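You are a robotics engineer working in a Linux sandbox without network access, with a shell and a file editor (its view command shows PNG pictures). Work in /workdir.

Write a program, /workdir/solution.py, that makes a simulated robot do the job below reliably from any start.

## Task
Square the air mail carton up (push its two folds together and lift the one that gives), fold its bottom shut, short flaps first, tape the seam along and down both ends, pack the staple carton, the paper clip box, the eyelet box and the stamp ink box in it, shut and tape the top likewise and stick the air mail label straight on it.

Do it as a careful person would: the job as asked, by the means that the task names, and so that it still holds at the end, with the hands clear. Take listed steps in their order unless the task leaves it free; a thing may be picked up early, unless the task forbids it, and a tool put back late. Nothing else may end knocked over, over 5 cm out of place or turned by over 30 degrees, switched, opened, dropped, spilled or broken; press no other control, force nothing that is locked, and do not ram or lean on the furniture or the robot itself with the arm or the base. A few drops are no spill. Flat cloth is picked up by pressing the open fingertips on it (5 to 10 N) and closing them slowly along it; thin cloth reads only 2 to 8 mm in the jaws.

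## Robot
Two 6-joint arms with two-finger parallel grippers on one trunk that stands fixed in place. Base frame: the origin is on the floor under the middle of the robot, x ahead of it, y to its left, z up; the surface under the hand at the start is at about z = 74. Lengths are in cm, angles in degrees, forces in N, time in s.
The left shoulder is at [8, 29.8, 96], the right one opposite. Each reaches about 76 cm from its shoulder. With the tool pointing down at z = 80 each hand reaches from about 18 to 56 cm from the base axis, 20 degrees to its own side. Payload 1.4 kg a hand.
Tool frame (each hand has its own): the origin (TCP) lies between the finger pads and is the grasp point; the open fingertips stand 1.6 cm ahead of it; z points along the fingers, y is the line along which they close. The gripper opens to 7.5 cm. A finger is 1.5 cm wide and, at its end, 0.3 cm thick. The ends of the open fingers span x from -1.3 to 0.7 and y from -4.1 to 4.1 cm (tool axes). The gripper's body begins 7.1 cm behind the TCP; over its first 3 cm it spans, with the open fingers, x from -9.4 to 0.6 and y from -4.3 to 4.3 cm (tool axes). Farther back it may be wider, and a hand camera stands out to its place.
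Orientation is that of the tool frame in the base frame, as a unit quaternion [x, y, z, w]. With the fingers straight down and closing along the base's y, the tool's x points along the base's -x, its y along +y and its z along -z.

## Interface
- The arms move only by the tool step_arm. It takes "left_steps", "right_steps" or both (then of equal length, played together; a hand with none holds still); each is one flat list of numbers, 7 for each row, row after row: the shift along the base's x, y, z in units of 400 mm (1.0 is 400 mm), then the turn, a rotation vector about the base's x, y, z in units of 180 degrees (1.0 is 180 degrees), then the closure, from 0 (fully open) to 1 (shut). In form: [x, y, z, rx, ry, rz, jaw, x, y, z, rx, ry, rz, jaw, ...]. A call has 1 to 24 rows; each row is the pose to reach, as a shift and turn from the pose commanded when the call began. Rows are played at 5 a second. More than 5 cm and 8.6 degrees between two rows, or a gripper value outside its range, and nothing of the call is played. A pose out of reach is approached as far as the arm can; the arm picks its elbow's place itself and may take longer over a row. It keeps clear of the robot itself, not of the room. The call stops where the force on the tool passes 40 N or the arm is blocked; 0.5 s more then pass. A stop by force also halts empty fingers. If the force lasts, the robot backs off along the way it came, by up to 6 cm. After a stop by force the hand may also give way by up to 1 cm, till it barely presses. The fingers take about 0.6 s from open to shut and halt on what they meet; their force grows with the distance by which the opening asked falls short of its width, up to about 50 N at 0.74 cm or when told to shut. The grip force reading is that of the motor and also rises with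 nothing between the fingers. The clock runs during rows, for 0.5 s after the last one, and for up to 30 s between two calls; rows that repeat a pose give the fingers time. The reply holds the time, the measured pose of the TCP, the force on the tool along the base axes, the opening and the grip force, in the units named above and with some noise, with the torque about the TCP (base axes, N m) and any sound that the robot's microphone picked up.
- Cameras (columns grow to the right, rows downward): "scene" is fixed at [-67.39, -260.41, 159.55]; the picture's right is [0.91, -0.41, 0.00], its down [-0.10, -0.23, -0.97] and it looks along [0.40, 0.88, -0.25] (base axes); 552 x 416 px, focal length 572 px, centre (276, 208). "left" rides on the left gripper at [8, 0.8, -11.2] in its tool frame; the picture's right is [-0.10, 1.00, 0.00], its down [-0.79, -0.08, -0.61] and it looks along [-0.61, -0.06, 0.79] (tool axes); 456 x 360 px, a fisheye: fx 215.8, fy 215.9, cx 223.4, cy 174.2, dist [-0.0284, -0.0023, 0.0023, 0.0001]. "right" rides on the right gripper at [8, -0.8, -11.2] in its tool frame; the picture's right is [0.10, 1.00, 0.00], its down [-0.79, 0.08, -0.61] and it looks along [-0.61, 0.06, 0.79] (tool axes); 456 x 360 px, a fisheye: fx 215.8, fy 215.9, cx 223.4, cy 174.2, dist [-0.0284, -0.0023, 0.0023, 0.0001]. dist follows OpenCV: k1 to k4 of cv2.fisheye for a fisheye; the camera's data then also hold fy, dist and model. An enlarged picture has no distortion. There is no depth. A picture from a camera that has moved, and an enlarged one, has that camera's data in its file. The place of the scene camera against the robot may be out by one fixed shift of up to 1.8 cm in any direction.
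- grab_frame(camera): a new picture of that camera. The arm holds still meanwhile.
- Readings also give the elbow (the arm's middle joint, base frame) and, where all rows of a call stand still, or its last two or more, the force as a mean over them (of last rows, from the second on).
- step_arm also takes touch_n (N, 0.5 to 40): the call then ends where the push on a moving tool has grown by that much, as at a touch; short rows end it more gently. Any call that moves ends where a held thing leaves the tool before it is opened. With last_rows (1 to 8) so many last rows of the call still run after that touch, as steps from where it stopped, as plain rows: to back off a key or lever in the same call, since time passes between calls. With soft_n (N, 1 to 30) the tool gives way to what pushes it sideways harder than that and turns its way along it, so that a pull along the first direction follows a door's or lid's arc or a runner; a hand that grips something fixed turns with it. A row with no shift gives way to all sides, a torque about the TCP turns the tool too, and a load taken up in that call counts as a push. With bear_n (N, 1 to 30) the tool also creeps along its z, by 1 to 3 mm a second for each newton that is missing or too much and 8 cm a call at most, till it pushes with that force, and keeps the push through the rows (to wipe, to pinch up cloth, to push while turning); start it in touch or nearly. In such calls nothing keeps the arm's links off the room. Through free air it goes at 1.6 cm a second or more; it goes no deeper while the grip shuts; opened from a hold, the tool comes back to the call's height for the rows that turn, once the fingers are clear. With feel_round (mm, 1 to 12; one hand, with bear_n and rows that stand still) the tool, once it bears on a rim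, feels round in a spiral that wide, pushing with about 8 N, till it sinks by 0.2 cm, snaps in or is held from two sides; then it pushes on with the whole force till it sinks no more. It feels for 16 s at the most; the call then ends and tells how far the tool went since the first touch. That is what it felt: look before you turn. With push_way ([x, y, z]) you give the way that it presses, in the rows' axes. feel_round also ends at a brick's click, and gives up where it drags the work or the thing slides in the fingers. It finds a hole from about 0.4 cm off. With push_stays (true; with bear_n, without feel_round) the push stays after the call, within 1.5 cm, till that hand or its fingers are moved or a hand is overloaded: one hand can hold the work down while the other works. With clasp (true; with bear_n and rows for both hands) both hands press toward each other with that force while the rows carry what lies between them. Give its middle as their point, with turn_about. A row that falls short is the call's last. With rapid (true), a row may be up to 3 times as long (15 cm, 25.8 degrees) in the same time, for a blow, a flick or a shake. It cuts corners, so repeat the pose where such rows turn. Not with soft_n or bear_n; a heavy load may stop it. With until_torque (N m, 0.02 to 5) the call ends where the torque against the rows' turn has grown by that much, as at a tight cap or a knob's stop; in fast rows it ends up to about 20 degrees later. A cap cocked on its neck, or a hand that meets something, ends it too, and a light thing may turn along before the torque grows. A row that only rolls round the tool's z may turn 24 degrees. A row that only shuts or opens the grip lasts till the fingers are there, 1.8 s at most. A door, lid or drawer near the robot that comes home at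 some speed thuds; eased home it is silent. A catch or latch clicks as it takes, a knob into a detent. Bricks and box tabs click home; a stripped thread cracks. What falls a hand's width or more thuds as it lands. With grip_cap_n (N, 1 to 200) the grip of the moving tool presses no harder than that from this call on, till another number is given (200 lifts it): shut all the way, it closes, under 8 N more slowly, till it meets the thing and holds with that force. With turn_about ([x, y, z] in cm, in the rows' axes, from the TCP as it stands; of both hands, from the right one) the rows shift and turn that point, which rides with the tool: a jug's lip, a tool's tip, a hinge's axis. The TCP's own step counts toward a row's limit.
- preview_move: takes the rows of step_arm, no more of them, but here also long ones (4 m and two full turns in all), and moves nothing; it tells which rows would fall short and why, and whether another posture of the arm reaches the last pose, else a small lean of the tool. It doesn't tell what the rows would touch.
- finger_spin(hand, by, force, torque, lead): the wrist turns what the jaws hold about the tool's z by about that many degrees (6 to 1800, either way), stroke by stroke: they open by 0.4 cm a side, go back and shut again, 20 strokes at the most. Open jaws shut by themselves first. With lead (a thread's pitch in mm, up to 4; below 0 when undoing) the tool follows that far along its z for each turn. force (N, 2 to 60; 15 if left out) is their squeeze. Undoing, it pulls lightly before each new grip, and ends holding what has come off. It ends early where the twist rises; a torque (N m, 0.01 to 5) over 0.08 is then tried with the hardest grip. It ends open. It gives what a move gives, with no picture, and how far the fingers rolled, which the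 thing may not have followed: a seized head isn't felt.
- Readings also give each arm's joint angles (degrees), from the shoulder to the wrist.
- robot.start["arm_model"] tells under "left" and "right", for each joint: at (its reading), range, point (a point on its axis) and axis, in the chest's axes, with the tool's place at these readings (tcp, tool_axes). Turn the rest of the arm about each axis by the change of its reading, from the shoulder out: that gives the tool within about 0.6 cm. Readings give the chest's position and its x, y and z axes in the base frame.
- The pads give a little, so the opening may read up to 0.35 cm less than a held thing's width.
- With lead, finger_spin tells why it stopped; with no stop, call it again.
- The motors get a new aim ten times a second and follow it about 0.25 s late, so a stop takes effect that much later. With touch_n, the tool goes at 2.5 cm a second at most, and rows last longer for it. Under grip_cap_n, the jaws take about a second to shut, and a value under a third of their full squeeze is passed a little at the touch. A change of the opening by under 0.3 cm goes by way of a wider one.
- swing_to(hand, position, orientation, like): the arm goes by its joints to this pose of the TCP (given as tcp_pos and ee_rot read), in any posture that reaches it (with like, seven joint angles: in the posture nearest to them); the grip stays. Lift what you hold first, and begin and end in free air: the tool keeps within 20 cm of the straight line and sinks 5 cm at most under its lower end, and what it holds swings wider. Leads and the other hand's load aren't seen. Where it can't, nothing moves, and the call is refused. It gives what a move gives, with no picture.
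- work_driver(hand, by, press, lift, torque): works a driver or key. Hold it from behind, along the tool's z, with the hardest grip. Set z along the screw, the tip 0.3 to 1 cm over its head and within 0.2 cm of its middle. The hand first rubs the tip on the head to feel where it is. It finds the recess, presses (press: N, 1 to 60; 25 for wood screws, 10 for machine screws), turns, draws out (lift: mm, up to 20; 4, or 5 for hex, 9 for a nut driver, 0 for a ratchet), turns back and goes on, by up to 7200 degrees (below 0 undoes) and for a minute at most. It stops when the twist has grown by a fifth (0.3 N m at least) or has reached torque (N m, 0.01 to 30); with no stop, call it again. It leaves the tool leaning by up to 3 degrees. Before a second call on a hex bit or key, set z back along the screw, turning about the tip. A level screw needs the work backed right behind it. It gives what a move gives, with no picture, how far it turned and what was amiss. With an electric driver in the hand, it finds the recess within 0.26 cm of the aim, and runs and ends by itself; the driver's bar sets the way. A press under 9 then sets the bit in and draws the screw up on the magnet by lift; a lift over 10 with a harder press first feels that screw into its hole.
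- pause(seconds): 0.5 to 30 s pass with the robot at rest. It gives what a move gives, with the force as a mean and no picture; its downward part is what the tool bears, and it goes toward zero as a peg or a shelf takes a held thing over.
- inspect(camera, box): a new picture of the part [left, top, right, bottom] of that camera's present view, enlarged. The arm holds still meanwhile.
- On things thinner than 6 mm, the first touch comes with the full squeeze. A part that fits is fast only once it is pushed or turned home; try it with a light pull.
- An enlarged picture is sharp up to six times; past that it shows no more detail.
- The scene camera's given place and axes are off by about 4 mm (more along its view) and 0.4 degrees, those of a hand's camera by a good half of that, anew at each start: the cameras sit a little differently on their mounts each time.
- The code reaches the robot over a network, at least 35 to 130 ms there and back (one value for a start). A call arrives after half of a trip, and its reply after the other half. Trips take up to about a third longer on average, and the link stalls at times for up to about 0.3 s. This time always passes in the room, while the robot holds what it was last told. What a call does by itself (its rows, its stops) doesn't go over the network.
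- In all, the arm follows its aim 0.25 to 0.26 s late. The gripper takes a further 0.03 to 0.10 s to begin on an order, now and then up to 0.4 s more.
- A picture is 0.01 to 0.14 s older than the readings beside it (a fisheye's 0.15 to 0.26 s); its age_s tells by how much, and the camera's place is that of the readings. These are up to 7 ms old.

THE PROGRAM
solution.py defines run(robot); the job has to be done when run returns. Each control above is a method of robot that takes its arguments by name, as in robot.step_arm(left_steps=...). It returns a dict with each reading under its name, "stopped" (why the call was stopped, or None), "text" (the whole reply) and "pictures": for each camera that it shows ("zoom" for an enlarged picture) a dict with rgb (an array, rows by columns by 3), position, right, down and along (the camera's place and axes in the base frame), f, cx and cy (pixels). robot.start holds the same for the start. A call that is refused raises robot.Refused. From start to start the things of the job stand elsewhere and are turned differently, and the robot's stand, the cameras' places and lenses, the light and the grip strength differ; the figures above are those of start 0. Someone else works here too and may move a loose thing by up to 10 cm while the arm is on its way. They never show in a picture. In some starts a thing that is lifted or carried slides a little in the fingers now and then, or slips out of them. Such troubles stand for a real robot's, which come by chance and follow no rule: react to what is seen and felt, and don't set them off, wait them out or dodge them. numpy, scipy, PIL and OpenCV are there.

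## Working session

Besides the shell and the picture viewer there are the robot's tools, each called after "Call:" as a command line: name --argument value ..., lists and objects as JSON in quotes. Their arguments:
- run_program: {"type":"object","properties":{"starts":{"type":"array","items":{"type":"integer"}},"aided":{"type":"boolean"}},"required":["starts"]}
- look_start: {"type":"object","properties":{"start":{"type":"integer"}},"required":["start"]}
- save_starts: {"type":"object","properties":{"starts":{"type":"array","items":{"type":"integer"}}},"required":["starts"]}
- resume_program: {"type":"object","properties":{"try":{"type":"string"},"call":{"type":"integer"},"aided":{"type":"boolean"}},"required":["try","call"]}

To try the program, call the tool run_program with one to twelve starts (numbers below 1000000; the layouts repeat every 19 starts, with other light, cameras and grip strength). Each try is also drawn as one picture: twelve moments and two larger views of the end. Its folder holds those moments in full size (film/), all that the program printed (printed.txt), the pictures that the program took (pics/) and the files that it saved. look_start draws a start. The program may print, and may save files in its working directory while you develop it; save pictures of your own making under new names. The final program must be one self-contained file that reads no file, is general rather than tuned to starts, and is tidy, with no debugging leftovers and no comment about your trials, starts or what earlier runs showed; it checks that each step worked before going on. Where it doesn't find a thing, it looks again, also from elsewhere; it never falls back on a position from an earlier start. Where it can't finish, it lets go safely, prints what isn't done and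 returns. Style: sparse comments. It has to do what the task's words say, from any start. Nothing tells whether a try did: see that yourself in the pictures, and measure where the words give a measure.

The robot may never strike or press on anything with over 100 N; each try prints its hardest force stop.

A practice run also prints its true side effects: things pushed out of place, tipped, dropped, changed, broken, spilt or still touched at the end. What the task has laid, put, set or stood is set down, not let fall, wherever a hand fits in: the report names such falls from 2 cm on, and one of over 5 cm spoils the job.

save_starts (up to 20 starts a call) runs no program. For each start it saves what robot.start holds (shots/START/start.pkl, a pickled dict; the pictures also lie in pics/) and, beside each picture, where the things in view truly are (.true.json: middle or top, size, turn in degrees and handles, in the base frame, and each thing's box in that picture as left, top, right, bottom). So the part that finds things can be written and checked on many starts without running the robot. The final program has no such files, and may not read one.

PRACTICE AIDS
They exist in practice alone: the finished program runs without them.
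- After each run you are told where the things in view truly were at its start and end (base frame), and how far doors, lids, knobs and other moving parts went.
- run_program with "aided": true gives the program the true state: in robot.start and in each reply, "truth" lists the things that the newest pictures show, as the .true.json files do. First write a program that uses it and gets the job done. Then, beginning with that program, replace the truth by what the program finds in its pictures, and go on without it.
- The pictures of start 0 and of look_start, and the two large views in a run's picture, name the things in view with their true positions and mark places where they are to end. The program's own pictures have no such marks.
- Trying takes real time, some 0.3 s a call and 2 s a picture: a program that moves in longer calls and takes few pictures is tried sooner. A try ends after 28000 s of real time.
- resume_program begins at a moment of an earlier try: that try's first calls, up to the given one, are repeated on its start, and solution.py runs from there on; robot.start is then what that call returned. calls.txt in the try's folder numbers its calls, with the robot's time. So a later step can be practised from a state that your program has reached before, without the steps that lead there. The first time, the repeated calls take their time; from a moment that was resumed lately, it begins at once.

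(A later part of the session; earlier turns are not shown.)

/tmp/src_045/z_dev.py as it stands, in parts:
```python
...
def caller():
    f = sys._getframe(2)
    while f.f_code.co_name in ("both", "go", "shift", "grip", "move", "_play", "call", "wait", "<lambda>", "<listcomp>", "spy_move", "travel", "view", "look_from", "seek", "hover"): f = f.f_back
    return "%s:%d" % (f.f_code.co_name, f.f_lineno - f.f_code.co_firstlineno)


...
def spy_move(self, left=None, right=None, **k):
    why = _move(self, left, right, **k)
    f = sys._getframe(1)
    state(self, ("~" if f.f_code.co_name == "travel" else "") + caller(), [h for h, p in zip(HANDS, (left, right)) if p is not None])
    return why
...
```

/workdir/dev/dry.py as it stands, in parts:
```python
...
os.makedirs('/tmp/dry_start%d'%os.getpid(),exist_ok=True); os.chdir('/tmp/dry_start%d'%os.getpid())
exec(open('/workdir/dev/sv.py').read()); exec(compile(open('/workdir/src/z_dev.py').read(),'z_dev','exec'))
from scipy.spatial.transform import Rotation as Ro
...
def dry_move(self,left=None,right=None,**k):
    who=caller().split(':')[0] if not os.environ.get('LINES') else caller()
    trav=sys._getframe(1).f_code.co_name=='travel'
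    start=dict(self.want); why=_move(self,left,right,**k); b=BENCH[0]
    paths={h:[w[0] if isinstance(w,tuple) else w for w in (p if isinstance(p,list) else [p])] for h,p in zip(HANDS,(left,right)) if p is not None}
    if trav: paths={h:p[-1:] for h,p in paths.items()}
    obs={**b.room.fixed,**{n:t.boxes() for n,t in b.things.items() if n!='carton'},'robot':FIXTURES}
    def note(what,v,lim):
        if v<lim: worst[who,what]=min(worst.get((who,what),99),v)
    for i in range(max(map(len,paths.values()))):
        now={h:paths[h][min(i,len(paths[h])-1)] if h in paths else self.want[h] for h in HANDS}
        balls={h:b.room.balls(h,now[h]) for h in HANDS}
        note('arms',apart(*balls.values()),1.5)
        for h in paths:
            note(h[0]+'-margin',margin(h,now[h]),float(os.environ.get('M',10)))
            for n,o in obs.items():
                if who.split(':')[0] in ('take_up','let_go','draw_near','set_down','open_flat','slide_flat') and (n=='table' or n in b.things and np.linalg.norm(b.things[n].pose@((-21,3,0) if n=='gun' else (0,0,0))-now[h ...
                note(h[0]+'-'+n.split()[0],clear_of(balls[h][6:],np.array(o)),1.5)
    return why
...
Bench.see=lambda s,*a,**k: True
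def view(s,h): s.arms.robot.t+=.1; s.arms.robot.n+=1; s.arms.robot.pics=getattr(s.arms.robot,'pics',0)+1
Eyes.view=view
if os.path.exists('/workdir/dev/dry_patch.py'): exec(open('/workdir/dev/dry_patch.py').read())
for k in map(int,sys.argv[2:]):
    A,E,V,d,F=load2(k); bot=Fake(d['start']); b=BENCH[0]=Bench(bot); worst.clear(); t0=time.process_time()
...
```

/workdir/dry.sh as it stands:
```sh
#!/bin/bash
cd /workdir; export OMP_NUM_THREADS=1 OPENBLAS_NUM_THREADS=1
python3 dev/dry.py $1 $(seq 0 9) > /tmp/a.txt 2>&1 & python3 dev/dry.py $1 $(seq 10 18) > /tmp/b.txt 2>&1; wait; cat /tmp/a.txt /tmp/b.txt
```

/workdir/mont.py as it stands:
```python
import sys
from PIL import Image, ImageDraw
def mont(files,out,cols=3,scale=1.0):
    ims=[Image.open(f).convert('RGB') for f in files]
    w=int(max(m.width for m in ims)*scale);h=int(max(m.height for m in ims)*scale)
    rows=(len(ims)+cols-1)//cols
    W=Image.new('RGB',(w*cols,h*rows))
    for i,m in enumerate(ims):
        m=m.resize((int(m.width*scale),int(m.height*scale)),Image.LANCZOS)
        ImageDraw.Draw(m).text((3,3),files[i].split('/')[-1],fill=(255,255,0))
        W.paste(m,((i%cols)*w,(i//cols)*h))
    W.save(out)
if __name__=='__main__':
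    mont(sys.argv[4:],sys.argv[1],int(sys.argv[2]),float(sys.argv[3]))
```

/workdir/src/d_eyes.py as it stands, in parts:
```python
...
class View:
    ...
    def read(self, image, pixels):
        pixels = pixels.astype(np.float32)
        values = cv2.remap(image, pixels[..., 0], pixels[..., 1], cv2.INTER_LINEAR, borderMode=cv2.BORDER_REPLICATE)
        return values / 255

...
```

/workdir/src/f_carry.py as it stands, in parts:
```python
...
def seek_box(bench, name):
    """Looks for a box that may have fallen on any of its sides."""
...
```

```bash
cd /workdir && cat dev/e19.py dev/e20.py dev/tape2.py dev/pack3.py
```

```text
def lid(A): return rim(A)

def tape(A, depth=6.6):
    hold_down(A, rim(A))
    take_gun(A, true_gun(A), REV)
    L = rim(A); hd = heading(L.R[:, 0]); t = L.R[:, 0]; grip = REV; log("L", L.p, hd)
    def at(a, b, th): return gun_at(L @ (a, 0, b), hd, th) @ grip
    log([round(margin("right", at(*k))) for k in ((-15, 3, 5), (-15, -5, 0), (-12, 1.5, 0), (10, 1.5, 15), (12.3, -6, 45))])
    A.go("right", by_joints("right", A.want["right"], at(-15, 5, 5), 8), spin=30, speed=14, hold=1); state(A, "over")
    snap(A, at=L.p + 8 * Z, size=60, name="over")
    grip = held_gun(A, grip); A.point["right"] = grip.inv().p; A.load["right"] = (4.5 * Z, grip.inv() @ COM)
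    A.go("right", [at(-14.5, 3, 0), at(-14.5, -4, 0)], hold=1)
    N = 6
    A.go("right", (at(-12.2, -4, 0), N * t), speed=3, hold=2); state(A, "wall"); snap(A, at=L.p, size=45, name="wall")
    A.go("right", [(at(-12.2, -.5, 0), N * t), (at(-12.2, .5, 0), 2 * t), at(-12.4, 3, 0), at(-9.5, 3.5, 5)], speed=3, hold=1); state(A, "above")
    A.go("right", [at(-9.5, 1.7, 8), (at(-9.5, 1.7, 8), -N * Z), (at(-2, 1.7, 10), -N * Z)], speed=3, hold=1); state(A, "top")
    snap(A, at=L.p, size=40, name="top")
    A.go("left", [A.want["left"], A.want["left"].shifted(5 * Z)], speed=5); state(A, "off")
    R = lean_to(hd - 60, 45, -90)
    A.go("left", [tip(L @ (7, -5.6, 4), R), tip(L @ (6, -5.6, 3), R)], opening=0)
    A.go("left", [tip(L @ (6, -5.6, .6), R), (tip(L @ (6, -5.6, .6), R), -10 * Z)], speed=4, hold=1); state(A, "pinned")
    A.go("right", [(at(9.5, 1.7, 15), -N * Z)], speed=4, hold=1); state(A, "end"); snap(A, at=L.p, size=40, name="end")
    A.go("right", [at(10.5, 1.9, 18), at(13, 1.9, 24), at(13, -1.5, 42), (at(12.2, -1.5, 44), -N * t)], speed=4, spin=15, hold=1); state(A, "round")
    A.go("right", [(at(12.2, -depth, 44), -N * t)], speed=3, hold=1); state(A, "down"); snap(A, at=L @ (10, 0, 0), size=30, name="down")
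    checkpoint(A, "down", grip=grip, L=L)
    for b, th in ((0, 39), (0, 35), (0, 31), (.8, 31), (1.6, 29), (2.4, 27)):
        A.go("right", [(at(12.2, b - depth, th), -4 * t)], speed=5, spin=15, hold=1); state(A, "th%d" % th, ["right"])
        if "snap" in A.last["text"]: break
    A.go("right", [at(15, -6, 40), at(16, 4, 20), at(5, 7, 10)], speed=8); state(A, "away")
    A.go("left", [A.want["left"], A.want["left"].shifted(6 * Z)], speed=8)
    A.go("right", at(-15, 7, 5))
    put_gun(A, Pose(vec(36, -35, 76.9) + rot(Z, 52) @ vec(10.8, -5.75, 0), rot(Z, 52)), grip)

def run(robot):
    A = begin(robot)
    restore(A, "/workdir/runs/035_start42/cp_long.pkl")
    L = rim(A)
    herd(A, L.shifted(-3.2 * Z), Pose((41, 3, L.p[2] - 3.2), rot(Z, 146)), 8)
    checkpoint(A, "herded")
    tape(A)
    L = rim(A)
    herd(A, L.shifted(-3.2 * Z), Pose((42, 4, L.p[2] - 3.2), rot(Z, 85)), 8)
    checkpoint(A, "taped")
    snap(A); G = true_gun(A)
    A.go("right", by_joints("right", A.want["right"], (G @ FWD).shifted(12 * Z)), opening=5.5)
    take_gun(A, G, FWD)
    R = rot(Z, 12)
    put_gun(A, Pose(vec(31.6, -24.8, 76.9) - R @ vec(-23, 3.3, 0), R), FWD)
    snap(A, at=(42, -20, 80), size=60, name="back")
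    checkpoint(A, "gunback")
    lay_label(A)

def true_label(A):
    t = A.robot.truth["air mail label"]
    return Pose(vec(*t["centre"]), rot(Z, t["yaw"] + 90))

def lay_label(A):
    S = true_label(A)
    pitch, skew = 20, -30
    def grip(roll): return Pose((-4.3, 0, 0), rot(Z, skew) @ rot(Y, pitch) @ frame(X, -Z) @ rot(Z, roll)) @ Pose((0, 0, -1.6))
    L = rim(A); T = Pose(L @ (0, -2.9, .6), L.R)
    G = max((grip(r) for r in (-90, 90)), key=lambda g: min(margin("right", S @ g), margin("right", T @ g))); H = S @ G
    back = H.shifted(-5 * flat(heading(H.R[:, 2])))
    log("margins", margin("right", H), margin("right", back), margin("right", T @ G), joints("right", T @ G)[0])
    A.go("right", by_joints("right", A.want["right"], back.shifted(9 * Z)) + [back], opening=3, hold=1)
    A.go("right", H, speed=5, hold=1); state(A, "at", ["right"])
    A.grip("right", 0); state(A, "pinch", ["right"])
    A.go("right", H.shifted(-3 * S.R[:, 0] + 1.5 * Z), speed=3, hold=1)
    A.go("right", H.shifted(-5 * S.R[:, 0] + 14 * Z), speed=6, hold=1)
    far = T @ (5.7, 0, 0)
    def at(a, up=0): return (T @ G).turned(T.R[:, 1], a, far).shifted(up * Z)
    log([round(margin("right", at(*k))) for k in ((10, 8), (20, 3), (10, 0), (3, 0))])
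    A.go("right", by_joints("right", A.want["right"], at(0, 10)), hold=1); snap(A, at=T.p + 3 * Z, size=35, name="hang"); snap(A, "right", name="hang")
    log(A.robot.truth["air mail label"], T.p)
    checkpoint(A, "hang", G=G, T=T)
def lab(A, tag):
    t = A.robot.truth["air mail label"]; log(tag, t["centre"], t["yaw"] + 90, t["tilt"], t["foot_top_z"])

def run(robot):
    A = begin(robot)
    x = restore(A, "/workdir/runs/040_start42/cp_hang.pkl"); G, T = x["G"], x["T"]
    hd = heading(T.R[:, 0]); log(T.p, hd)
    H = (T @ G).turned(Z, 5, T @ (-4.3, 0, 0))
    def at(a): return H.shifted(T.R @ vec(10 - 10 * np.cos(np.radians(a)), 0, 10 * np.sin(np.radians(a))))
    R = lean_to(hd, 35, 0)
    def pad(x, y, z, f=0): return tip(T @ (x, y, z), R), -f * Z
    log(margin("left", pad(4, 0, 0)[0]), margin("left", pad(-5, 0, 0)[0]))
    A.go("left", tip(T @ (12, 0, 9), R), opening=3.5)
    A.go("right", at(55), speed=5, hold=1); snap(A, "left", name="l"); lab(A, "55")
    A.go("right", [at(a) for a in (45, 35, 25)], speed=3, hold=1); snap(A, "left", name="l"); lab(A, "25")
    A.go("right", [at(a) for a in (15, 6)], speed=3, hold=1); snap(A, "left", name="l"); lab(A, "6"); state(A)
    A.go("left", [pad(4.5, 0, 2), pad(4.5, 0, 0), pad(4.5, 0, 0, 6)], speed=5, hold=1)
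    A.go("left", [pad(0, 0, 0, 6)], speed=3, hold=1); snap(A, "left", name="l"); lab(A, "pressed"); state(A); snap(A, "right", name="r")
    checkpoint(A, "pressed", G=G, T=T)
    A.shift("right", .5 * Z, opening=1.4, hold=2); snap(A, "right", name="r"); state(A)
    A.shift("right", -3.5 * T.R[:, 0], speed=2, hold=1); snap(A, "right", name="r"); lab(A, "out"); state(A)
    A.shift("right", -6 * T.R[:, 0] + 4 * Z, speed=8); snap(A, at=T.p, size=30, name="s")
    A.go("left", [pad(-5.2, 0, 0, 6)], speed=3, hold=1)
    A.go("left", [pad(-5.2, 0, 0), pad(-5.2, 0, 2), pad(12, 0, 9)], speed=10); snap(A, at=T.p, size=30, name="s"); snap(A, "left", name="l"); lab(A, "wiped")
    A.go("left", tip(T @ (24, 3, -2), lean_to(hd, 50, 0)), opening=7.5, hold=1); snap(A, "left", name="end")
exec(open('/workdir/dev/sv.py').read())
UPENDED=np.column_stack([-Z,-X,Y])
def gun_over(lid,a,b,th): return lid@Pose((a,0,b),rot(Y,th)@UPENDED)
def lean_to(yaw,lean,roll): return down(yaw+180,lean)@rot(Z,roll)
held=placed(BACKWARD.inv(),GUN_BALLS)
def R(lid,*k):
    H=gun_over(lid,*k)@BACKWARD
    return margin('right',H),np.vstack([arm_balls('right',H,2),placed(H,held)])
def ev(lid,pin):
    hd=heading(lid.R[:,0])
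    first=[R(lid,*k) for k in ((-15,4,0),(-14.5,-4.5,0),(-9,1.3,8),(-2,1.3,10))]
    last=[R(lid,*k) for k in ((9.5,1.3,15),(12.5,1.3,24),(12.8,-1.5,42),(12.2,-6.8,44),(12.2,-6.8,30),(15,-6,40))]
    H=tip(lid@(6.5,0,0),lean_to(hd,42,0)); hb=arm_balls('left',H,7.5)
    P=tip(lid@(*pin[:2],0),lean_to(hd+pin[2],*pin[3:])); pb=arm_balls('left',P,0)
    herd=Pose(lid@(14.2,0,-3.3),down(hd+180,30))@Pose((.5,0,-1.6)); eb=arm_balls('left',herd,7.5)
    peg=tip(lid@(-13.6,0,-3.3),facing('right',hd-90,62,14,0))
    return (min(m for m,b in first),min(m for m,b in last),margin('left',H),margin('left',P),margin('left',herd),margin('right',peg),
        min(apart(b,hb) for m,b in first),min(apart(b,pb) for m,b in last),min(clear_of(b[6:],FIXTURES) for b in [hb,pb,eb]+[b for m,b in last]))
if __name__=='__main__':
  for z in (91.4,84.5):
    print('z',z,'  mR1 mR2 mHold mPin mHerd mPeg | ap1 ap2 fix')
    for x in (36,40,44):
      for y in (-2,2):
        for hd in (138,146,154):
            print(x,y,hd,' %3.0f %3.0f %3.0f %3.0f %3.0f %3.0f | %.1f %.1f %.1f'%ev(Pose((x,y,z),rot(Z,hd)),(7,-5.6,-45,55,-45)))
exec(open('/workdir/dev/sv.py').read())
from scipy.optimize import minimize
spot=vec(float(sys.argv[1]),float(sys.argv[2]),79.24)
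C=CARTON.at(Pose(spot,rot(Z,90)),[90,90,90,90,90,0,0,0,0]); B=C.boxes(); walls=B[0::3]; flaps=B[2::3]
L=Pose((*spot[:2],74.6),rot(Z,90))
def state(name,x,y,tilt,lean,off):
    l,w,ht=BOXES[name][1]
    grip=tip(vec(off,0,ht-1.7),down(0,lean))
    P=L@Pose((x,y,abs(np.sin(np.radians(tilt)))*w/2),rot(X,tilt)@rot(Z,180))
    H=P@grip; b=arm_balls('left',H,w+.6)
    return H,b
def score(name,x,y,v,show=False):
    l,w,ht=BOXES[name][1]; H,b=state(name,x,y,*v)
    cw,cf,cm,m=clear_of(b[17:],walls),clear_of(b[18:],flaps),clear_of(b[6:17],flaps),min(margin('left',H),margin('left',H.shifted(13*Z)))
    cam=10.5-(L.inv()@b[17,:3])[0]-1.65
    if show: print(name,x,y,'tilt lean off',np.round(v,1),'wall %.2f flap %.2f motor %.1f margin %.0f cam %.2f'%(cw,cf,cm,m,cam))
    return min(cw,cf+.1,cm+.2,m/30,cam-.2)-.01*abs(v[0])-max(abs(v[2])-(l/2-1.4),0)-.02*abs(v[2])
for name,x,y,v0 in (("staple carton",2.3,-2.8,(-10,0,2.3)),("staple carton",2.3,-3.1,(-10,0,2.3)),("paper clip box",-6,2.0,(8,25,-.7)),("paper clip box",-6,1.7,(8,25,-.7)),("eyelet box",-5.6,-3.8,(-16,25,0)),("stamp ink box",2.4,1.9,(3,3,2.8)),("stamp ink box",2.4,2.3,(3,3,2.8))):
    best=max((minimize(lambda v:-score(name,x,y,v),np.array(v0)+np.random.randn(3)*(2,3,.3),method='Nelder-Mead',options=dict(maxfev=200)) for _ in range(4)),key=lambda r:-r.fun)
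    score(name,x,y,best.x,True)
```

View /workdir/start0/pics/000_scene.png

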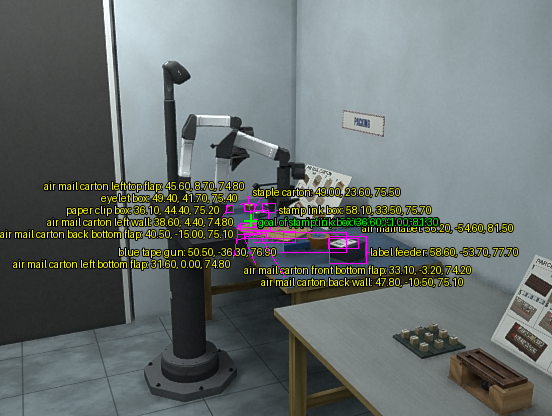

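```bash
cd /workdir && ls pics | head -80; ls runs | tail -30; cat dev/sv.py; ls runs/045_start38
```

```text
layouts.png
m.png
m2.png
m3.png
m_hand.png
m_scene.png
042_start42
042_start6
042_start9
043_start19
043_start20
043_start21
043_start22
043_start23
043_start24
043_start25
043_start26
043_start27
043_start28
044_start29
044_start30
044_start31
044_start32
044_start33
044_start34
044_start35
044_start36
044_start37
045_start38
045_start39
045_start40
045_start44
045_start47
045_start52
045_start54
045_start55
import sys,glob,pickle,time
for f in sorted(glob.glob('/workdir/src/[a-y]*.py')): exec(compile(open(f).read(),f,'exec'))
np.set_printoptions(precision=2,suppress=True,linewidth=220)
def true_things(T):
    out={}
    t=T['inside']; y=t['yaw']
    R=np.column_stack([flat(y+180),Z,flat(y+90)])
    out['carton']=CARTON.at(Pose(vec(*t['top'][:2],74.38+7)+4.5*flat(y+90),R),[T['left wall']['now']]+[0]*8)
    t=T['blue tape gun']; R=rot(Z,t['yaw']); out['gun']=GUN.at(Pose(vec(*t['centre'])+R@vec(14.25,-5.3,0),R))
    t=T['air mail label']; out['label']=LABEL.at(Pose(t['centre'],rot(Z,t['yaw']+90)))
    for n in BOXES:
        if n in T: t=T[n]; out[n]=small_box(n).at(Pose((*t['centre'][:2],74),rot(Z,t['yaw'])))
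    return out
class Bot:
    def __init__(s,start): s.start=start
def load(k):
    d=pickle.load(open(glob.glob('/workdir/runs/04[34]_start%d/survey.pkl'%(k+19))[0],'rb'))
    A=Arms(Bot(d['start'])); E=Eyes(A); views=[]
    for v in d['views']:
        pic=dict(v['pic']); pic['rgb']=cv2.imdecode(pic['rgb'],1); h=v['hand']
        w=View(pic,E.casts[h]); w.hand,w.tool,w.others,w.fingers=h,w.pose@E.mounts[h].inv(),v['others'],v['fingers']
        views.append(E.righted(w))
    return A,E,views,d
def draw(v,things,reach=4,k=2):
    im=cv2.resize(v.rgb.astype(np.uint8)[:,:,::-1],None,fx=k,fy=k,interpolation=cv2.INTER_CUBIC)
    for t in things:
        w,l,P,o=v.outline(t.colours,t.boxes(),4)
        if not len(w): continue
        e=v.edges(t.colours[w],P,o,reach)
        for p,x in zip(v.pixels(P),e): cv2.circle(im,tuple(int(a) for a in ((p+.5)*k-.5)*16),16,(0,255,0) if abs(x)<1.2 else (255,0,255) if np.isnan(x) else (0,0,255) if x>99 else (0,255,255),-1,cv2.LINE_AA,4)
    return im
def sheet(ims,cols,name='/workdir/pics/m.png'):
    ims=list(ims); ims+=[ims[0]*0]*(-len(ims)%cols)
    cv2.imwrite(name,np.vstack([np.hstack(ims[i:i+cols]) for i in range(0,len(ims),cols)]))
def load2(k):
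    A,E,V,d=load(k); th,fl=pickle.load(open('/workdir/dev/sv/sv%d.pkl'%k,'rb')); A.flaws={h:Flaws(h,fl[h]) for h in HANDS}
    return A,E,[E.righted(v) for v in V],d,{n:(Pose(p,R),s) for n,p,R,s in th}
PAL={"table":(120,80,40),"card":(90,150,200),"orange":(0,120,255),"yellow":(0,255,255),"green":(0,200,0),"purple":(200,0,150),"red":(0,0,255),"blue":(255,0,0),"white":(255,255,255),"black":(30,30,30)}
def classes(v):
    im=np.full(v.rgb.shape,128,np.uint8)
    for n,c in PAL.items(): im[v.masks[n]>0]=c
    return im
def crop(im,v,p,r=60,k=1):
    u=(v.pixels(np.array(p,float))*k).astype(int); im=np.pad(im,((2000,2000),(2000,2000),(0,0))) if False else cv2.copyMakeBorder(im,r*k,r*k,r*k,r*k,0)
    u=np.clip(u,0,np.array(im.shape[1::-1])-2*r*k); return im[u[1]:u[1]+2*r*k,u[0]:u[0]+2*r*k]
calls.txt
cp_1.pkl
cp_2.pkl
cp_3.pkl
cp_4.pkl
film
film.png
log.txt
pics
printed.txt
solution.py
v_028_gun.jpg
v_028_gun.pkl
v_038_gun.jpg
v_038_gun.pkl
v_041_staple.jpg
v_041_staple.pkl
v_051_staple.jpg
v_051_staple.pkl
v_053_stamp.jpg
v_053_stamp.pkl
v_063_stamp.jpg
v_063_stamp.pkl
v_066_carton.jpg
v_066_carton.pkl
v_071_carton.jpg
v_071_carton.pkl
v_074_carton.jpg
v_074_carton.pkl
v_079_carton.jpg
v_079_carton.pkl
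v_082_carton.jpg
v_082_carton.pkl
v_097_carton.jpg
v_097_carton.pkl
v_105_carton.jpg
v_105_carton.pkl
```

```bash
cd /workdir && python3 - <<'E'
import re
p='dev/dry.py'; s=open(p).read()
s=s.replace("def view(s,h):","def view(s,h,held=None):")
s=s.replace("Eyes.view=view","Eyes.view=view\nholds=lambda bench,hand,width: True\ndef seek_box(bench,name): pass")
s=s.replace("trav=sys._getframe(1).f_code.co_name=='travel'","trav=sys._getframe(1).f_code.co_name=='_try_way'")
open(p,'w').write(s)
p='src/z_dev.py'; s=open(p).read()
s=s.replace('"travel", "view",','"travel", "_try_way", "<genexpr>", "<dictcomp>", "views", "view",')
s=s.replace('f.f_code.co_name == "travel"','f.f_code.co_name == "_try_way"')
open(p,'w').write(s)
E
time ./dry.sh 3
```

```text
0 near 20 spot 42 park (36 -40) 43 t=114 n=72 pics=16 cpu=3 
1 near 18 spot 42 park (34 -52) 25 t=102 n=60 pics=14 cpu=3 
    take_up: r-robot -0.6
2 near 25 spot 42 park (31 -52) 25 t=119 n=72 pics=16 cpu=3 
    set_down: r-feeder 1.0; turn_over: l-margin 8.3
3 near 25 spot 42 park (37 -40) 49 t=143 n=92 pics=22 cpu=4 
4 near 20 spot 42 park (34 -38) 61 t=98 n=60 pics=14 cpu=2 
    open_flat: r-feeder 1.1
5 near 16 spot 42 park (36 -38) 43 t=120 n=80 pics=20 cpu=4 
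    open_flat: l-staple 1.2, r-label 1.1
6 near 15 spot 36 park (35 -40) 43 t=111 n=73 pics=16 cpu=3 
    turn_over: l-margin -0.2, r-margin -3.2
7 near 15 spot 42 park (35 -40) 43 t=115 n=72 pics=16 cpu=3 
8 near 20 spot 42 park (36 -40) 43 t=101 n=60 pics=14 cpu=3 
9 near 30 spot 43 park (36 -40) 43 t=134 n=85 pics=18 cpu=3 
10 near 30 spot 43 park (36 -40) 49 t=131 n=84 pics=18 cpu=3 
11 near 17 spot 42 park (31 -40) 43 t=135 n=84 pics=18 cpu=4 
    take_up: r-robot -0.6
12 near 20 spot 42 park (34 -40) 49 t=131 n=84 pics=18 cpu=3 
13 near 17 spot 42 park (37 -40) 49 t=116 n=72 pics=16 cpu=3 
14 near 25 spot 42 park (37 -40) 49 t=119 n=76 pics=22 cpu=3 
15 near 16 spot 42 park (28 -40) 55 t=128 n=84 pics=18 cpu=3 
16 near 25 spot 42 park (37 -40) 49 t=138 n=90 pics=20 cpu=3 
17 near 20 spot 42 park (36 -40) 49 t=148 n=100 pics=26 cpu=4 
18 near 25 spot 42 park (37 -40) 49 t=149 n=96 pics=20 cpu=4 
    take_up: r-label 1.3
real	0m34.419s
user	1m5.171s
sys	0m0.485s
```

```bash
cd /workdir && cut -c1-230 runs/045_start38/log.txt | sed -n 1,200p | tail -75
```

```text
[27] ~take_gun:5 | r (42.1 -38.4 84.7) e(-0.2 0.1 0.1) F(-2 1 0) w5.5  
[28] SEE gun (64.6 -41.7 76.9) hd 0  0.91/105 ERR(-0.2 -0.3 -0.0)(0.0 0.0 -0.8)
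[29] take_up:4 | r (42.3 -38.7 74.7) e(0.1 -0.1 0.1) F(-0 0 0) w5.5  
[30] take_up:4 | r (42.1 -38.7 74.5) e(-0.1 -0.0 -0.1) F(-0 0 1) w2.2  
[32] take_up:8 | r (42.2 -38.6 85.4) e(-0.0 0.0 -0.2) F(2 -0 -5) w2.2  
[33] ~set_down:3 | r (29.6 -50.1 85.6) e(0.2 -0.0 -0.0) F(3 -2 -4) w2.2  
[34] set_down:6 | r (29.4 -50.0 74.7) e(0.0 0.0 0.1) F(0 -0 -3) w2.2  
[35] let_go:3 | r (29.2 -50.1 74.6) e(-0.1 -0.0 0.0) F(-0 0 -2) w2.2  
[36] let_go:4 | r (29.2 -50.1 74.5) e(-0.1 -0.0 -0.1) F(0 -0 0) w5.5  
[37] set_down:10 | r (29.0 -49.9 85.7) e(-0.3 0.1 0.1) F(-0 0 -1) w5.5  
[38] SEE gun (48.0 -36.9 76.9) hd 43  0.87/104 ERR(-0.2 -0.1 0.0)(-0.0 0.0 -0.0)
[39] ~make_room:7 | r (30.4 -36.1 99.4) e(-0.1 -0.1 -0.0) F(-1 0 -1) w5.5  
[40] ~take_box:3 | l (48.7 23.8 82.1) e(-0.0 -0.0 0.2) F(-4 1 -0) w7.3  
[41] SEE staple carton (48.9 23.9 74.0) hd -156  0.91/49 ERR(-0.1 0.3 -0.0)(0.0 0.0 -0.3)
[42] take_up:4 | l (49.0 23.8 75.2) e(0.1 -0.1 0.3) F(0 0 0) w7.3  
[43] take_up:4 | l (48.8 24.0 74.9) e(-0.1 0.0 -0.0) F(-1 0 1) w4.5  
[45] take_up:8 | l (48.7 23.9 81.4) e(-0.2 -0.1 -0.5) F(-0 0 -3) w4.5  
[46] ~set_down:3 | l (40.8 33.0 81.6) e(-0.2 0.0 -0.3) F(3 -0 -2) w4.5  
[47] set_down:6 | l (40.9 33.3 74.9) e(-0.1 0.3 0.0) F(2 -0 -1) w4.5  
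[48] let_go:3 | l (40.9 33.3 74.7) e(-0.1 0.2 -0.2) F(-0 -0 2) w4.5  
[49] let_go:4 | l (40.7 33.3 74.6) e(-0.3 0.3 -0.3) F(-0 -0 0) w7.3  
[50] set_down:10 | l (40.9 33.2 81.6) e(-0.0 0.2 -0.3) F(-1 0 -0) w7.3  
[51] SEE staple carton (40.6 33.0 74.0) hd -175  0.91/49 ERR(-0.5 0.3 0.0)(0.0 -0.0 0.2)
[52] ~take_box:3 | l (57.7 33.9 82.0) e(-0.0 0.2 0.1) F(-2 0 -0) w6.2  
[53] SEE stamp ink box (58.0 34.1 74.0) hd 96  0.91/49 ERR(-0.1 0.6 -0.0)(0.0 0.0 0.8)
[54] take_up:4 | l (57.8 34.3 74.9) e(-0.3 0.2 -0.0) F(-2 0 3) w6.2  
[55] take_up:4 | l (57.9 34.3 74.7) e(-0.1 0.2 -0.2) F(-2 -0 1) w3.4  
[57] take_up:8 | l (57.8 34.2 81.6) e(-0.2 0.1 -0.3) F(-1 -0 -2) w3.4  
[58] ~set_down:3 | l (29.0 33.1 82.0) e(0.0 0.1 0.1) F(3 1 -1) w3.4  
[59] set_down:6 | l (28.9 33.1 74.9) e(-0.1 0.1 0.0) F(0 -0 -0) w3.4  
[60] let_go:3 | l (28.8 33.0 74.8) e(-0.1 -0.0 -0.1) F(2 0 -2) w3.4  
[61] let_go:4 | l (28.8 33.0 74.7) e(-0.2 0.0 -0.2) F(0 0 0) w6.2  
[62] set_down:10 | l (29.0 33.0 81.8) e(-0.0 -0.0 -0.1) F(-0 1 -2) w6.2  
[63] SEE stamp ink box (28.3 32.9 74.0) hd 7  0.84/47 ERR(-0.6 0.2 -0.0)(-0.0 -0.0 0.0)
CHECKPOINT 2 call 63 t=100 cpu=7
==== 2 square the carton up
[64] ~slide_flat:21 | l (40.9 5.5 80.6) e(-0.2 -0.1 -0.1) F(-2 2 -0) w0.0 | r (46.8 -14.5 80.9) e(-0.1 0.1 0.2) F(-1 -1 -0) w0.0  
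[66] SEE carton (40.3 1.6 81.4) hd 121  0.98/248 shape(2 0 0 0 0 0 0 0 0) ERR(-0.2 0.2 0.0)(0.0 0.0 -0.3)(0 0 0 0 0 0 0 0 0)
[67] slide_flat:23 | l (40.9 5.7 75.4) e(-0.2 -0.1 0.8) F(-1 1 9) w0.0 | r (46.8 -14.6 75.3) e(-0.0 -0.1 0.6) F(-2 -1 9) w0.0  
[68] slide_flat:24 | l (47.0 7.8 75.6) e(2.0 -0.3 0.9) r(-1 -4 0) F(-3 1 5) w0.0 | r (40.3 -12.1 75.4) e(1.1 0.0 0.7) F(3 -2 8) w0.0  
[69] slide_flat:26 | l (45.0 8.3 81.4) e(0.1 0.2 -0.3) F(-2 1 -1) w0.0 | r (39.3 -12.5 81.4) e(0.1 -0.4 -0.3) F(0 -1 -1) w0.0  
[71] SEE carton (43.7 4.2 81.4) hd 88  0.98/234 shape(2 0 0 0 0 0 0 0 0) ERR(-0.2 0.1 0.0)(0.0 -0.0 0.1)(0 -0 0 0 0 0 0 0 0)
[72] ~slide_flat:21 | l (43.4 7.6 80.5) e(-0.2 -0.1 -0.2) F(1 0 -0) w0.0 | r (43.2 -13.4 80.6) e(-0.0 -0.1 -0.1) F(-1 -1 0) w0.0  
[74] SEE carton (43.6 4.1 81.4) hd 88  0.98/240 shape(2 0 0 0 0 0 0 0 0) ERR(-0.3 -0.0 0.0)(0.0 0.0 -0.1)(0 -0 0 0 0 0 0 0 0)
[75] slide_flat:23 | l (43.4 7.6 75.5) e(-0.1 -0.0 0.8) F(-1 1 9) w0.0 | r (43.1 -13.5 75.3) e(-0.0 -0.1 0.6) F(-1 0 8) w0.0  
[76] slide_flat:24 | l (43.1 7.6 75.6) e(1.2 -0.8 0.8) r(-1 -3 -0) F(4 0 6) w0.0 | r (43.1 -13.1 75.4) e(0.8 -0.6 0.7) F(-2 -2 6) w0.0  
[77] slide_flat:26 | l (41.7 8.4 81.5) e(-0.1 -0.1 -0.2) F(0 0 0) w0.0 | r (42.3 -12.8 81.6) e(0.1 -0.3 -0.1) F(-1 -1 -2) w0.0  
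[79] SEE carton (43.3 4.4 81.4) hd 89  0.99/267 shape(2 0 0 0 0 0 0 0 0) ERR(-0.3 0.2 0.0)(0.0 0.0 -0.1)(0 -0 0 0 0 0 0 0 0)
[80] ~open_flat:3 | l (43.5 17.3 82.1) e(-0.0 0.1 0.1) F(-2 0 0) w0.0 | r (42.7 -22.4 82.0) e(-0.0 -0.0 0.0) F(-2 0 0) w0.6  
[82] SEE carton (43.4 4.2 81.4) hd 89  0.83/163 shape(2 0 0 0 0 0 0 0 0) ERR(-0.2 -0.1 0.0)(0.0 0.0 -0.0)(0 -0 0 0 0 0 0 0 0)
[83] open_flat:15 | l (43.4 17.6 74.4) e(-0.2 0.6 0.3) F(-4 2 8) w0.0 | r (42.5 -23.1 74.2) e(-0.4 -0.5 0.2) F(-3 -1 6) w0.6  
   [84] STOP stopped in row 6 (right hand): the force on the tool passed its limit at 40 N (the readings are from after the stop); the commanded pose is now the me
[84] open_flat:17 | l (44.2 15.3 74.5) e(0.0 0.0 0.0) F(-0 2 0) w0.0 | r (43.3 -20.9 74.4) e(0.0 0.0 0.0) F(1 -2 2) w0.6  
[85] open_flat:18 | l (44.0 15.1 74.5) e(0.3 -0.1 -0.0) F(1 6 4) w0.0 | r (43.2 -20.7 74.3) e(0.2 0.1 -0.1) F(-2 -6 4) w0.6  
[86] open_flat:19 | l (43.9 15.1 74.5) e(0.3 -0.0 -0.0) F(1 10 9) w0.0 | r (43.2 -20.5 74.5) e(0.2 0.2 0.1) F(-0 -10 0) w0.5  
[87] open_flat:34 | l (43.9 15.1 74.5) e(0.2 0.1 -0.0) F(-0 10 8) w0.0 | r (43.0 -16.8 83.4) e(0.1 1.0 1.0) F(2 -12 7) w0.6  lw=42
[88] open_flat:43 | l (43.9 15.3 74.4) e(0.3 0.2 -0.0) F(1 5 7) w0.0 | r (43.1 -13.7 85.8) e(-0.1 1.9 1.6) r(5 0 0) F(1 -6 6) w2.0  lw=62
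[89] open_flat:44 | l (43.9 15.3 74.5) e(0.3 0.2 -0.0) F(1 4 5) w0.0 | r (43.1 -5.0 87.4) e(-0.3 0.7 -0.9) F(0 0 6) w2.0  lw=101
[90] open_flat:46 | l (43.8 27.9 84.0) e(-0.1 -0.2 -0.4) F(1 1 -0) w0.0  lw=100
[91] open_flat:47 | r (43.4 4.3 83.6) e(-0.2 -0.0 -0.6) F(-2 -4 8) w2.0  lw=135
[93] open_flat:49 | r (43.3 -9.3 87.5) e(-0.0 0.1 -0.3) F(1 2 1) w2.0  lw=90
[94] open_flat:50 | r (43.0 -11.8 90.5) e(-0.3 0.1 -0.3) F(-1 0 -0) w2.0  lw=90
[95] ~square_up:8 | l (29.5 31.7 99.5) e(-0.1 0.0 -0.0) F(0 -1 1) w0.0 | r (29.6 -31.6 99.6) e(-0.0 0.1 0.0) F(1 -0 1) w0.0  lw=90
[97] SEE carton (43.6 6.2 81.4) hd 88  0.93/157 shape(90 0 -0 -1 0 0 -0 0 -2) ERR(-0.2 -0.1 0.0)(-0.1 -0.0 -0.2)(0 0 -0 -1 0 0 -0 0 -2)
CHECKPOINT 3 call 97 t=152 cpu=8
==== 3 turn its bottom up
[98] ~turn_over:12 | l (44.7 21.2 86.5) e(-0.1 0.0 -0.1) F(1 0 1) w7.5 | r (43.6 -8.7 86.5) e(-0.1 0.1 -0.1) F(1 -2 2) w7.5  lw=90
[99] turn_over:13 | l (44.2 17.8 83.8) e(-0.5 0.1 0.2) F(-0 9 1) w7.5 | r (43.8 -5.3 84.0) e(-0.0 -0.1 0.4) F(-0 -9 2) w7.5  lw=90
[100] turn_over:14 | l (44.3 13.5 86.5) e(0.1 -0.0 0.4) F(-1 7 -0) w7.5 | r (43.9 -9.7 86.1) e(-0.3 -0.2 0.0) F(-2 -7 0) w7.5  lw=93
[101] turn_over:15 | l (44.5 13.5 86.3) e(0.3 0.0 1.4) F(-2 8 5) w7.5 | r (44.3 -9.6 85.9) e(0.1 -0.2 1.0) F(-0 -9 4) w7.5  lw=93
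[102] turn_over:22 | l (44.5 16.9 88.6) e(-0.1 -0.1 -0.2) F(2 1 -2) w7.5 | r (44.4 -12.8 88.6) e(-0.1 0.2 -0.2) F(2 0 -1) w7.5  lw=93
[103] ~turn_over:23 | l (29.5 31.6 99.5) e(-0.1 -0.1 -0.1) F(1 1 -0) w0.0 | r (29.6 -31.7 99.6) e(0.0 -0.0 0.0) F(0 0 1) w0.0  lw=93
[105] SEE carton (42.1 1.5 86.1) hd 87  0.90/150 shape(93 2 -2 -1 -0 1 -1 -1 -2) ERR(-0.1 0.0 -0.0)(0.0 0.0 -0.3)(-0 2 -2 -1 -0 1 -1 -2 -2)
CHECKPOINT 4 call 105 t=174 cpu=9
FINISHED
```

```bash
cd /workdir && ls src && grep -n "held=None" dev/dry.py && for s in 38 40 44 52 54 55; do grep -A1 "STOP" runs/045_start$s/log.txt | cut -c1-210; done
```

```text
a_core.py
b_things.py
c_room.py
d_eyes.py
e_bench.py
f_carry.py
g_carton.py
y_run.py
z_dev.py
41:def view(s,h,held=None): s.arms.robot.t+=.1; s.arms.robot.n+=1; s.arms.robot.pics=getattr(s.arms.robot,'pics',0)+1
   [84] STOP stopped in row 6 (right hand): the force on the tool passed its limit at 40 N (the readings are from after the stop); the commanded pose is now the me
[84] open_flat:17 | l (44.2 15.3 74.5) e(0.0 0.0 0.0) F(-0 2 0) w0.0 | r (43.3 -20.9 74.4) e(0.0 0.0 0.0) F(1 -2 2) w0.6  
   [91] STOP stopped in row 5 (left hand): the force on the tool passed its limit at 40 N (the readings are from after the stop); the commanded pose is now the mea
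[91] open_flat:17 | l (42.9 16.3 74.6) e(0.0 0.0 0.0) F(1 -0 -0) w0.0 | r (43.5 -21.4 74.4) e(0.0 0.0 0.0) F(-1 0 1) w0.6  
   [63] STOP stopped in row 5 (left hand): the force on the tool passed its limit at 40 N (the readings are from after the stop); the commanded pose is now the mea
[63] take_up:4 | l (60.1 36.3 75.3) e(0.0 0.0 0.0) F(-1 -1 -0) w7.3  
--
   [125] STOP stopped in row 5 (right hand): the force on the tool passed its limit at 40 N (the readings are from after the stop); the commanded pose is now the me
[125] open_flat:17 | l (35.2 17.6 74.2) e(0.0 0.0 0.0) F(0 0 2) w0.0 | r (34.2 -21.9 74.4) e(0.0 0.0 0.0) F(1 0 0) w0.6  
   [114] STOP stopped in row 7 (right hand): the force on the tool passed its limit at 40 N (the readings are from after the stop); the commanded pose is now the me
[114] open_flat:15 | l (42.4 17.5 74.4) e(0.0 0.0 0.0) F(0 -0 -0) w0.0 | r (43.3 -23.1 74.4) e(0.0 0.0 0.0) F(0 0 2) w0.6  
   [115] STOP stopped in row 7 (right hand): the force on the tool passed its limit at 40 N (the readings are from after the stop); the commanded pose is now the me
[115] open_flat:17 | l (42.7 15.5 74.5) e(0.0 0.0 0.0) F(0 0 -1) w0.0 | r (43.8 -21.1 74.4) e(0.0 0.0 0.0) F(1 -1 2) w0.6  
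   [97] STOP stopped in row 5 (left hand): the force on the tool passed its limit at 40 N (the readings are from after the stop); the commanded pose is now the mea
[97] open_flat:17 | l (41.7 17.2 74.6) e(0.0 0.0 0.0) F(-1 0 0) w0.0 | r (42.8 -21.9 74.6) e(0.0 0.0 0.0) F(-2 1 1) w0.6  
   [118] STOP stopped in row 5 (right hand): the force on the tool passed its limit at 40 N (the readings are from after the stop); the commanded pose is now the me
[118] open_flat:17 | l (42.4 18.2 74.5) e(0.0 0.0 0.0) F(1 -0 1) w0.0 | r (41.5 -20.7 74.5) e(0.0 0.0 0.0) F(-0 -0 0) w0.6  
```

```bash
cd /workdir && ls runs | head -8; ls runs/00[1-3]*/ | head -60; ls runs/00[1-4]*/pics | grep -i zoom | head -40
```

```text
002_start4
003_start4
004_start23
004_start4
005_start23
005_start4
005_start42
006_start23
runs/002_start4/:
calls.txt
film
film.png
pics
printed.txt
solution.py

runs/003_start4/:
calls.txt
film
film.png
pics
printed.txt
solution.py
001_zoom.json
001_zoom.png
002_zoom.json
002_zoom.png
003_zoom.json
003_zoom.png
004_zoom.json
004_zoom.png
005_zoom.json
005_zoom.png
006_zoom.json
006_zoom.png
007_zoom.json
007_zoom.png
008_zoom.json
008_zoom.png
009_zoom.json
009_zoom.png
010_zoom.json
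010_zoom.png
007_zoom.json
007_zoom.png
003_zoom.json
003_zoom.png
006_zoom.json
006_zoom.png
010_zoom.json
010_zoom.png
013_zoom.json
013_zoom.png
018_zoom.json
018_zoom.png
```

```bash
cd /workdir && python3 mont.py pics/m.png 4 0.6 runs/002_start4/pics/*zoom.png
```

```text
(no output)
```

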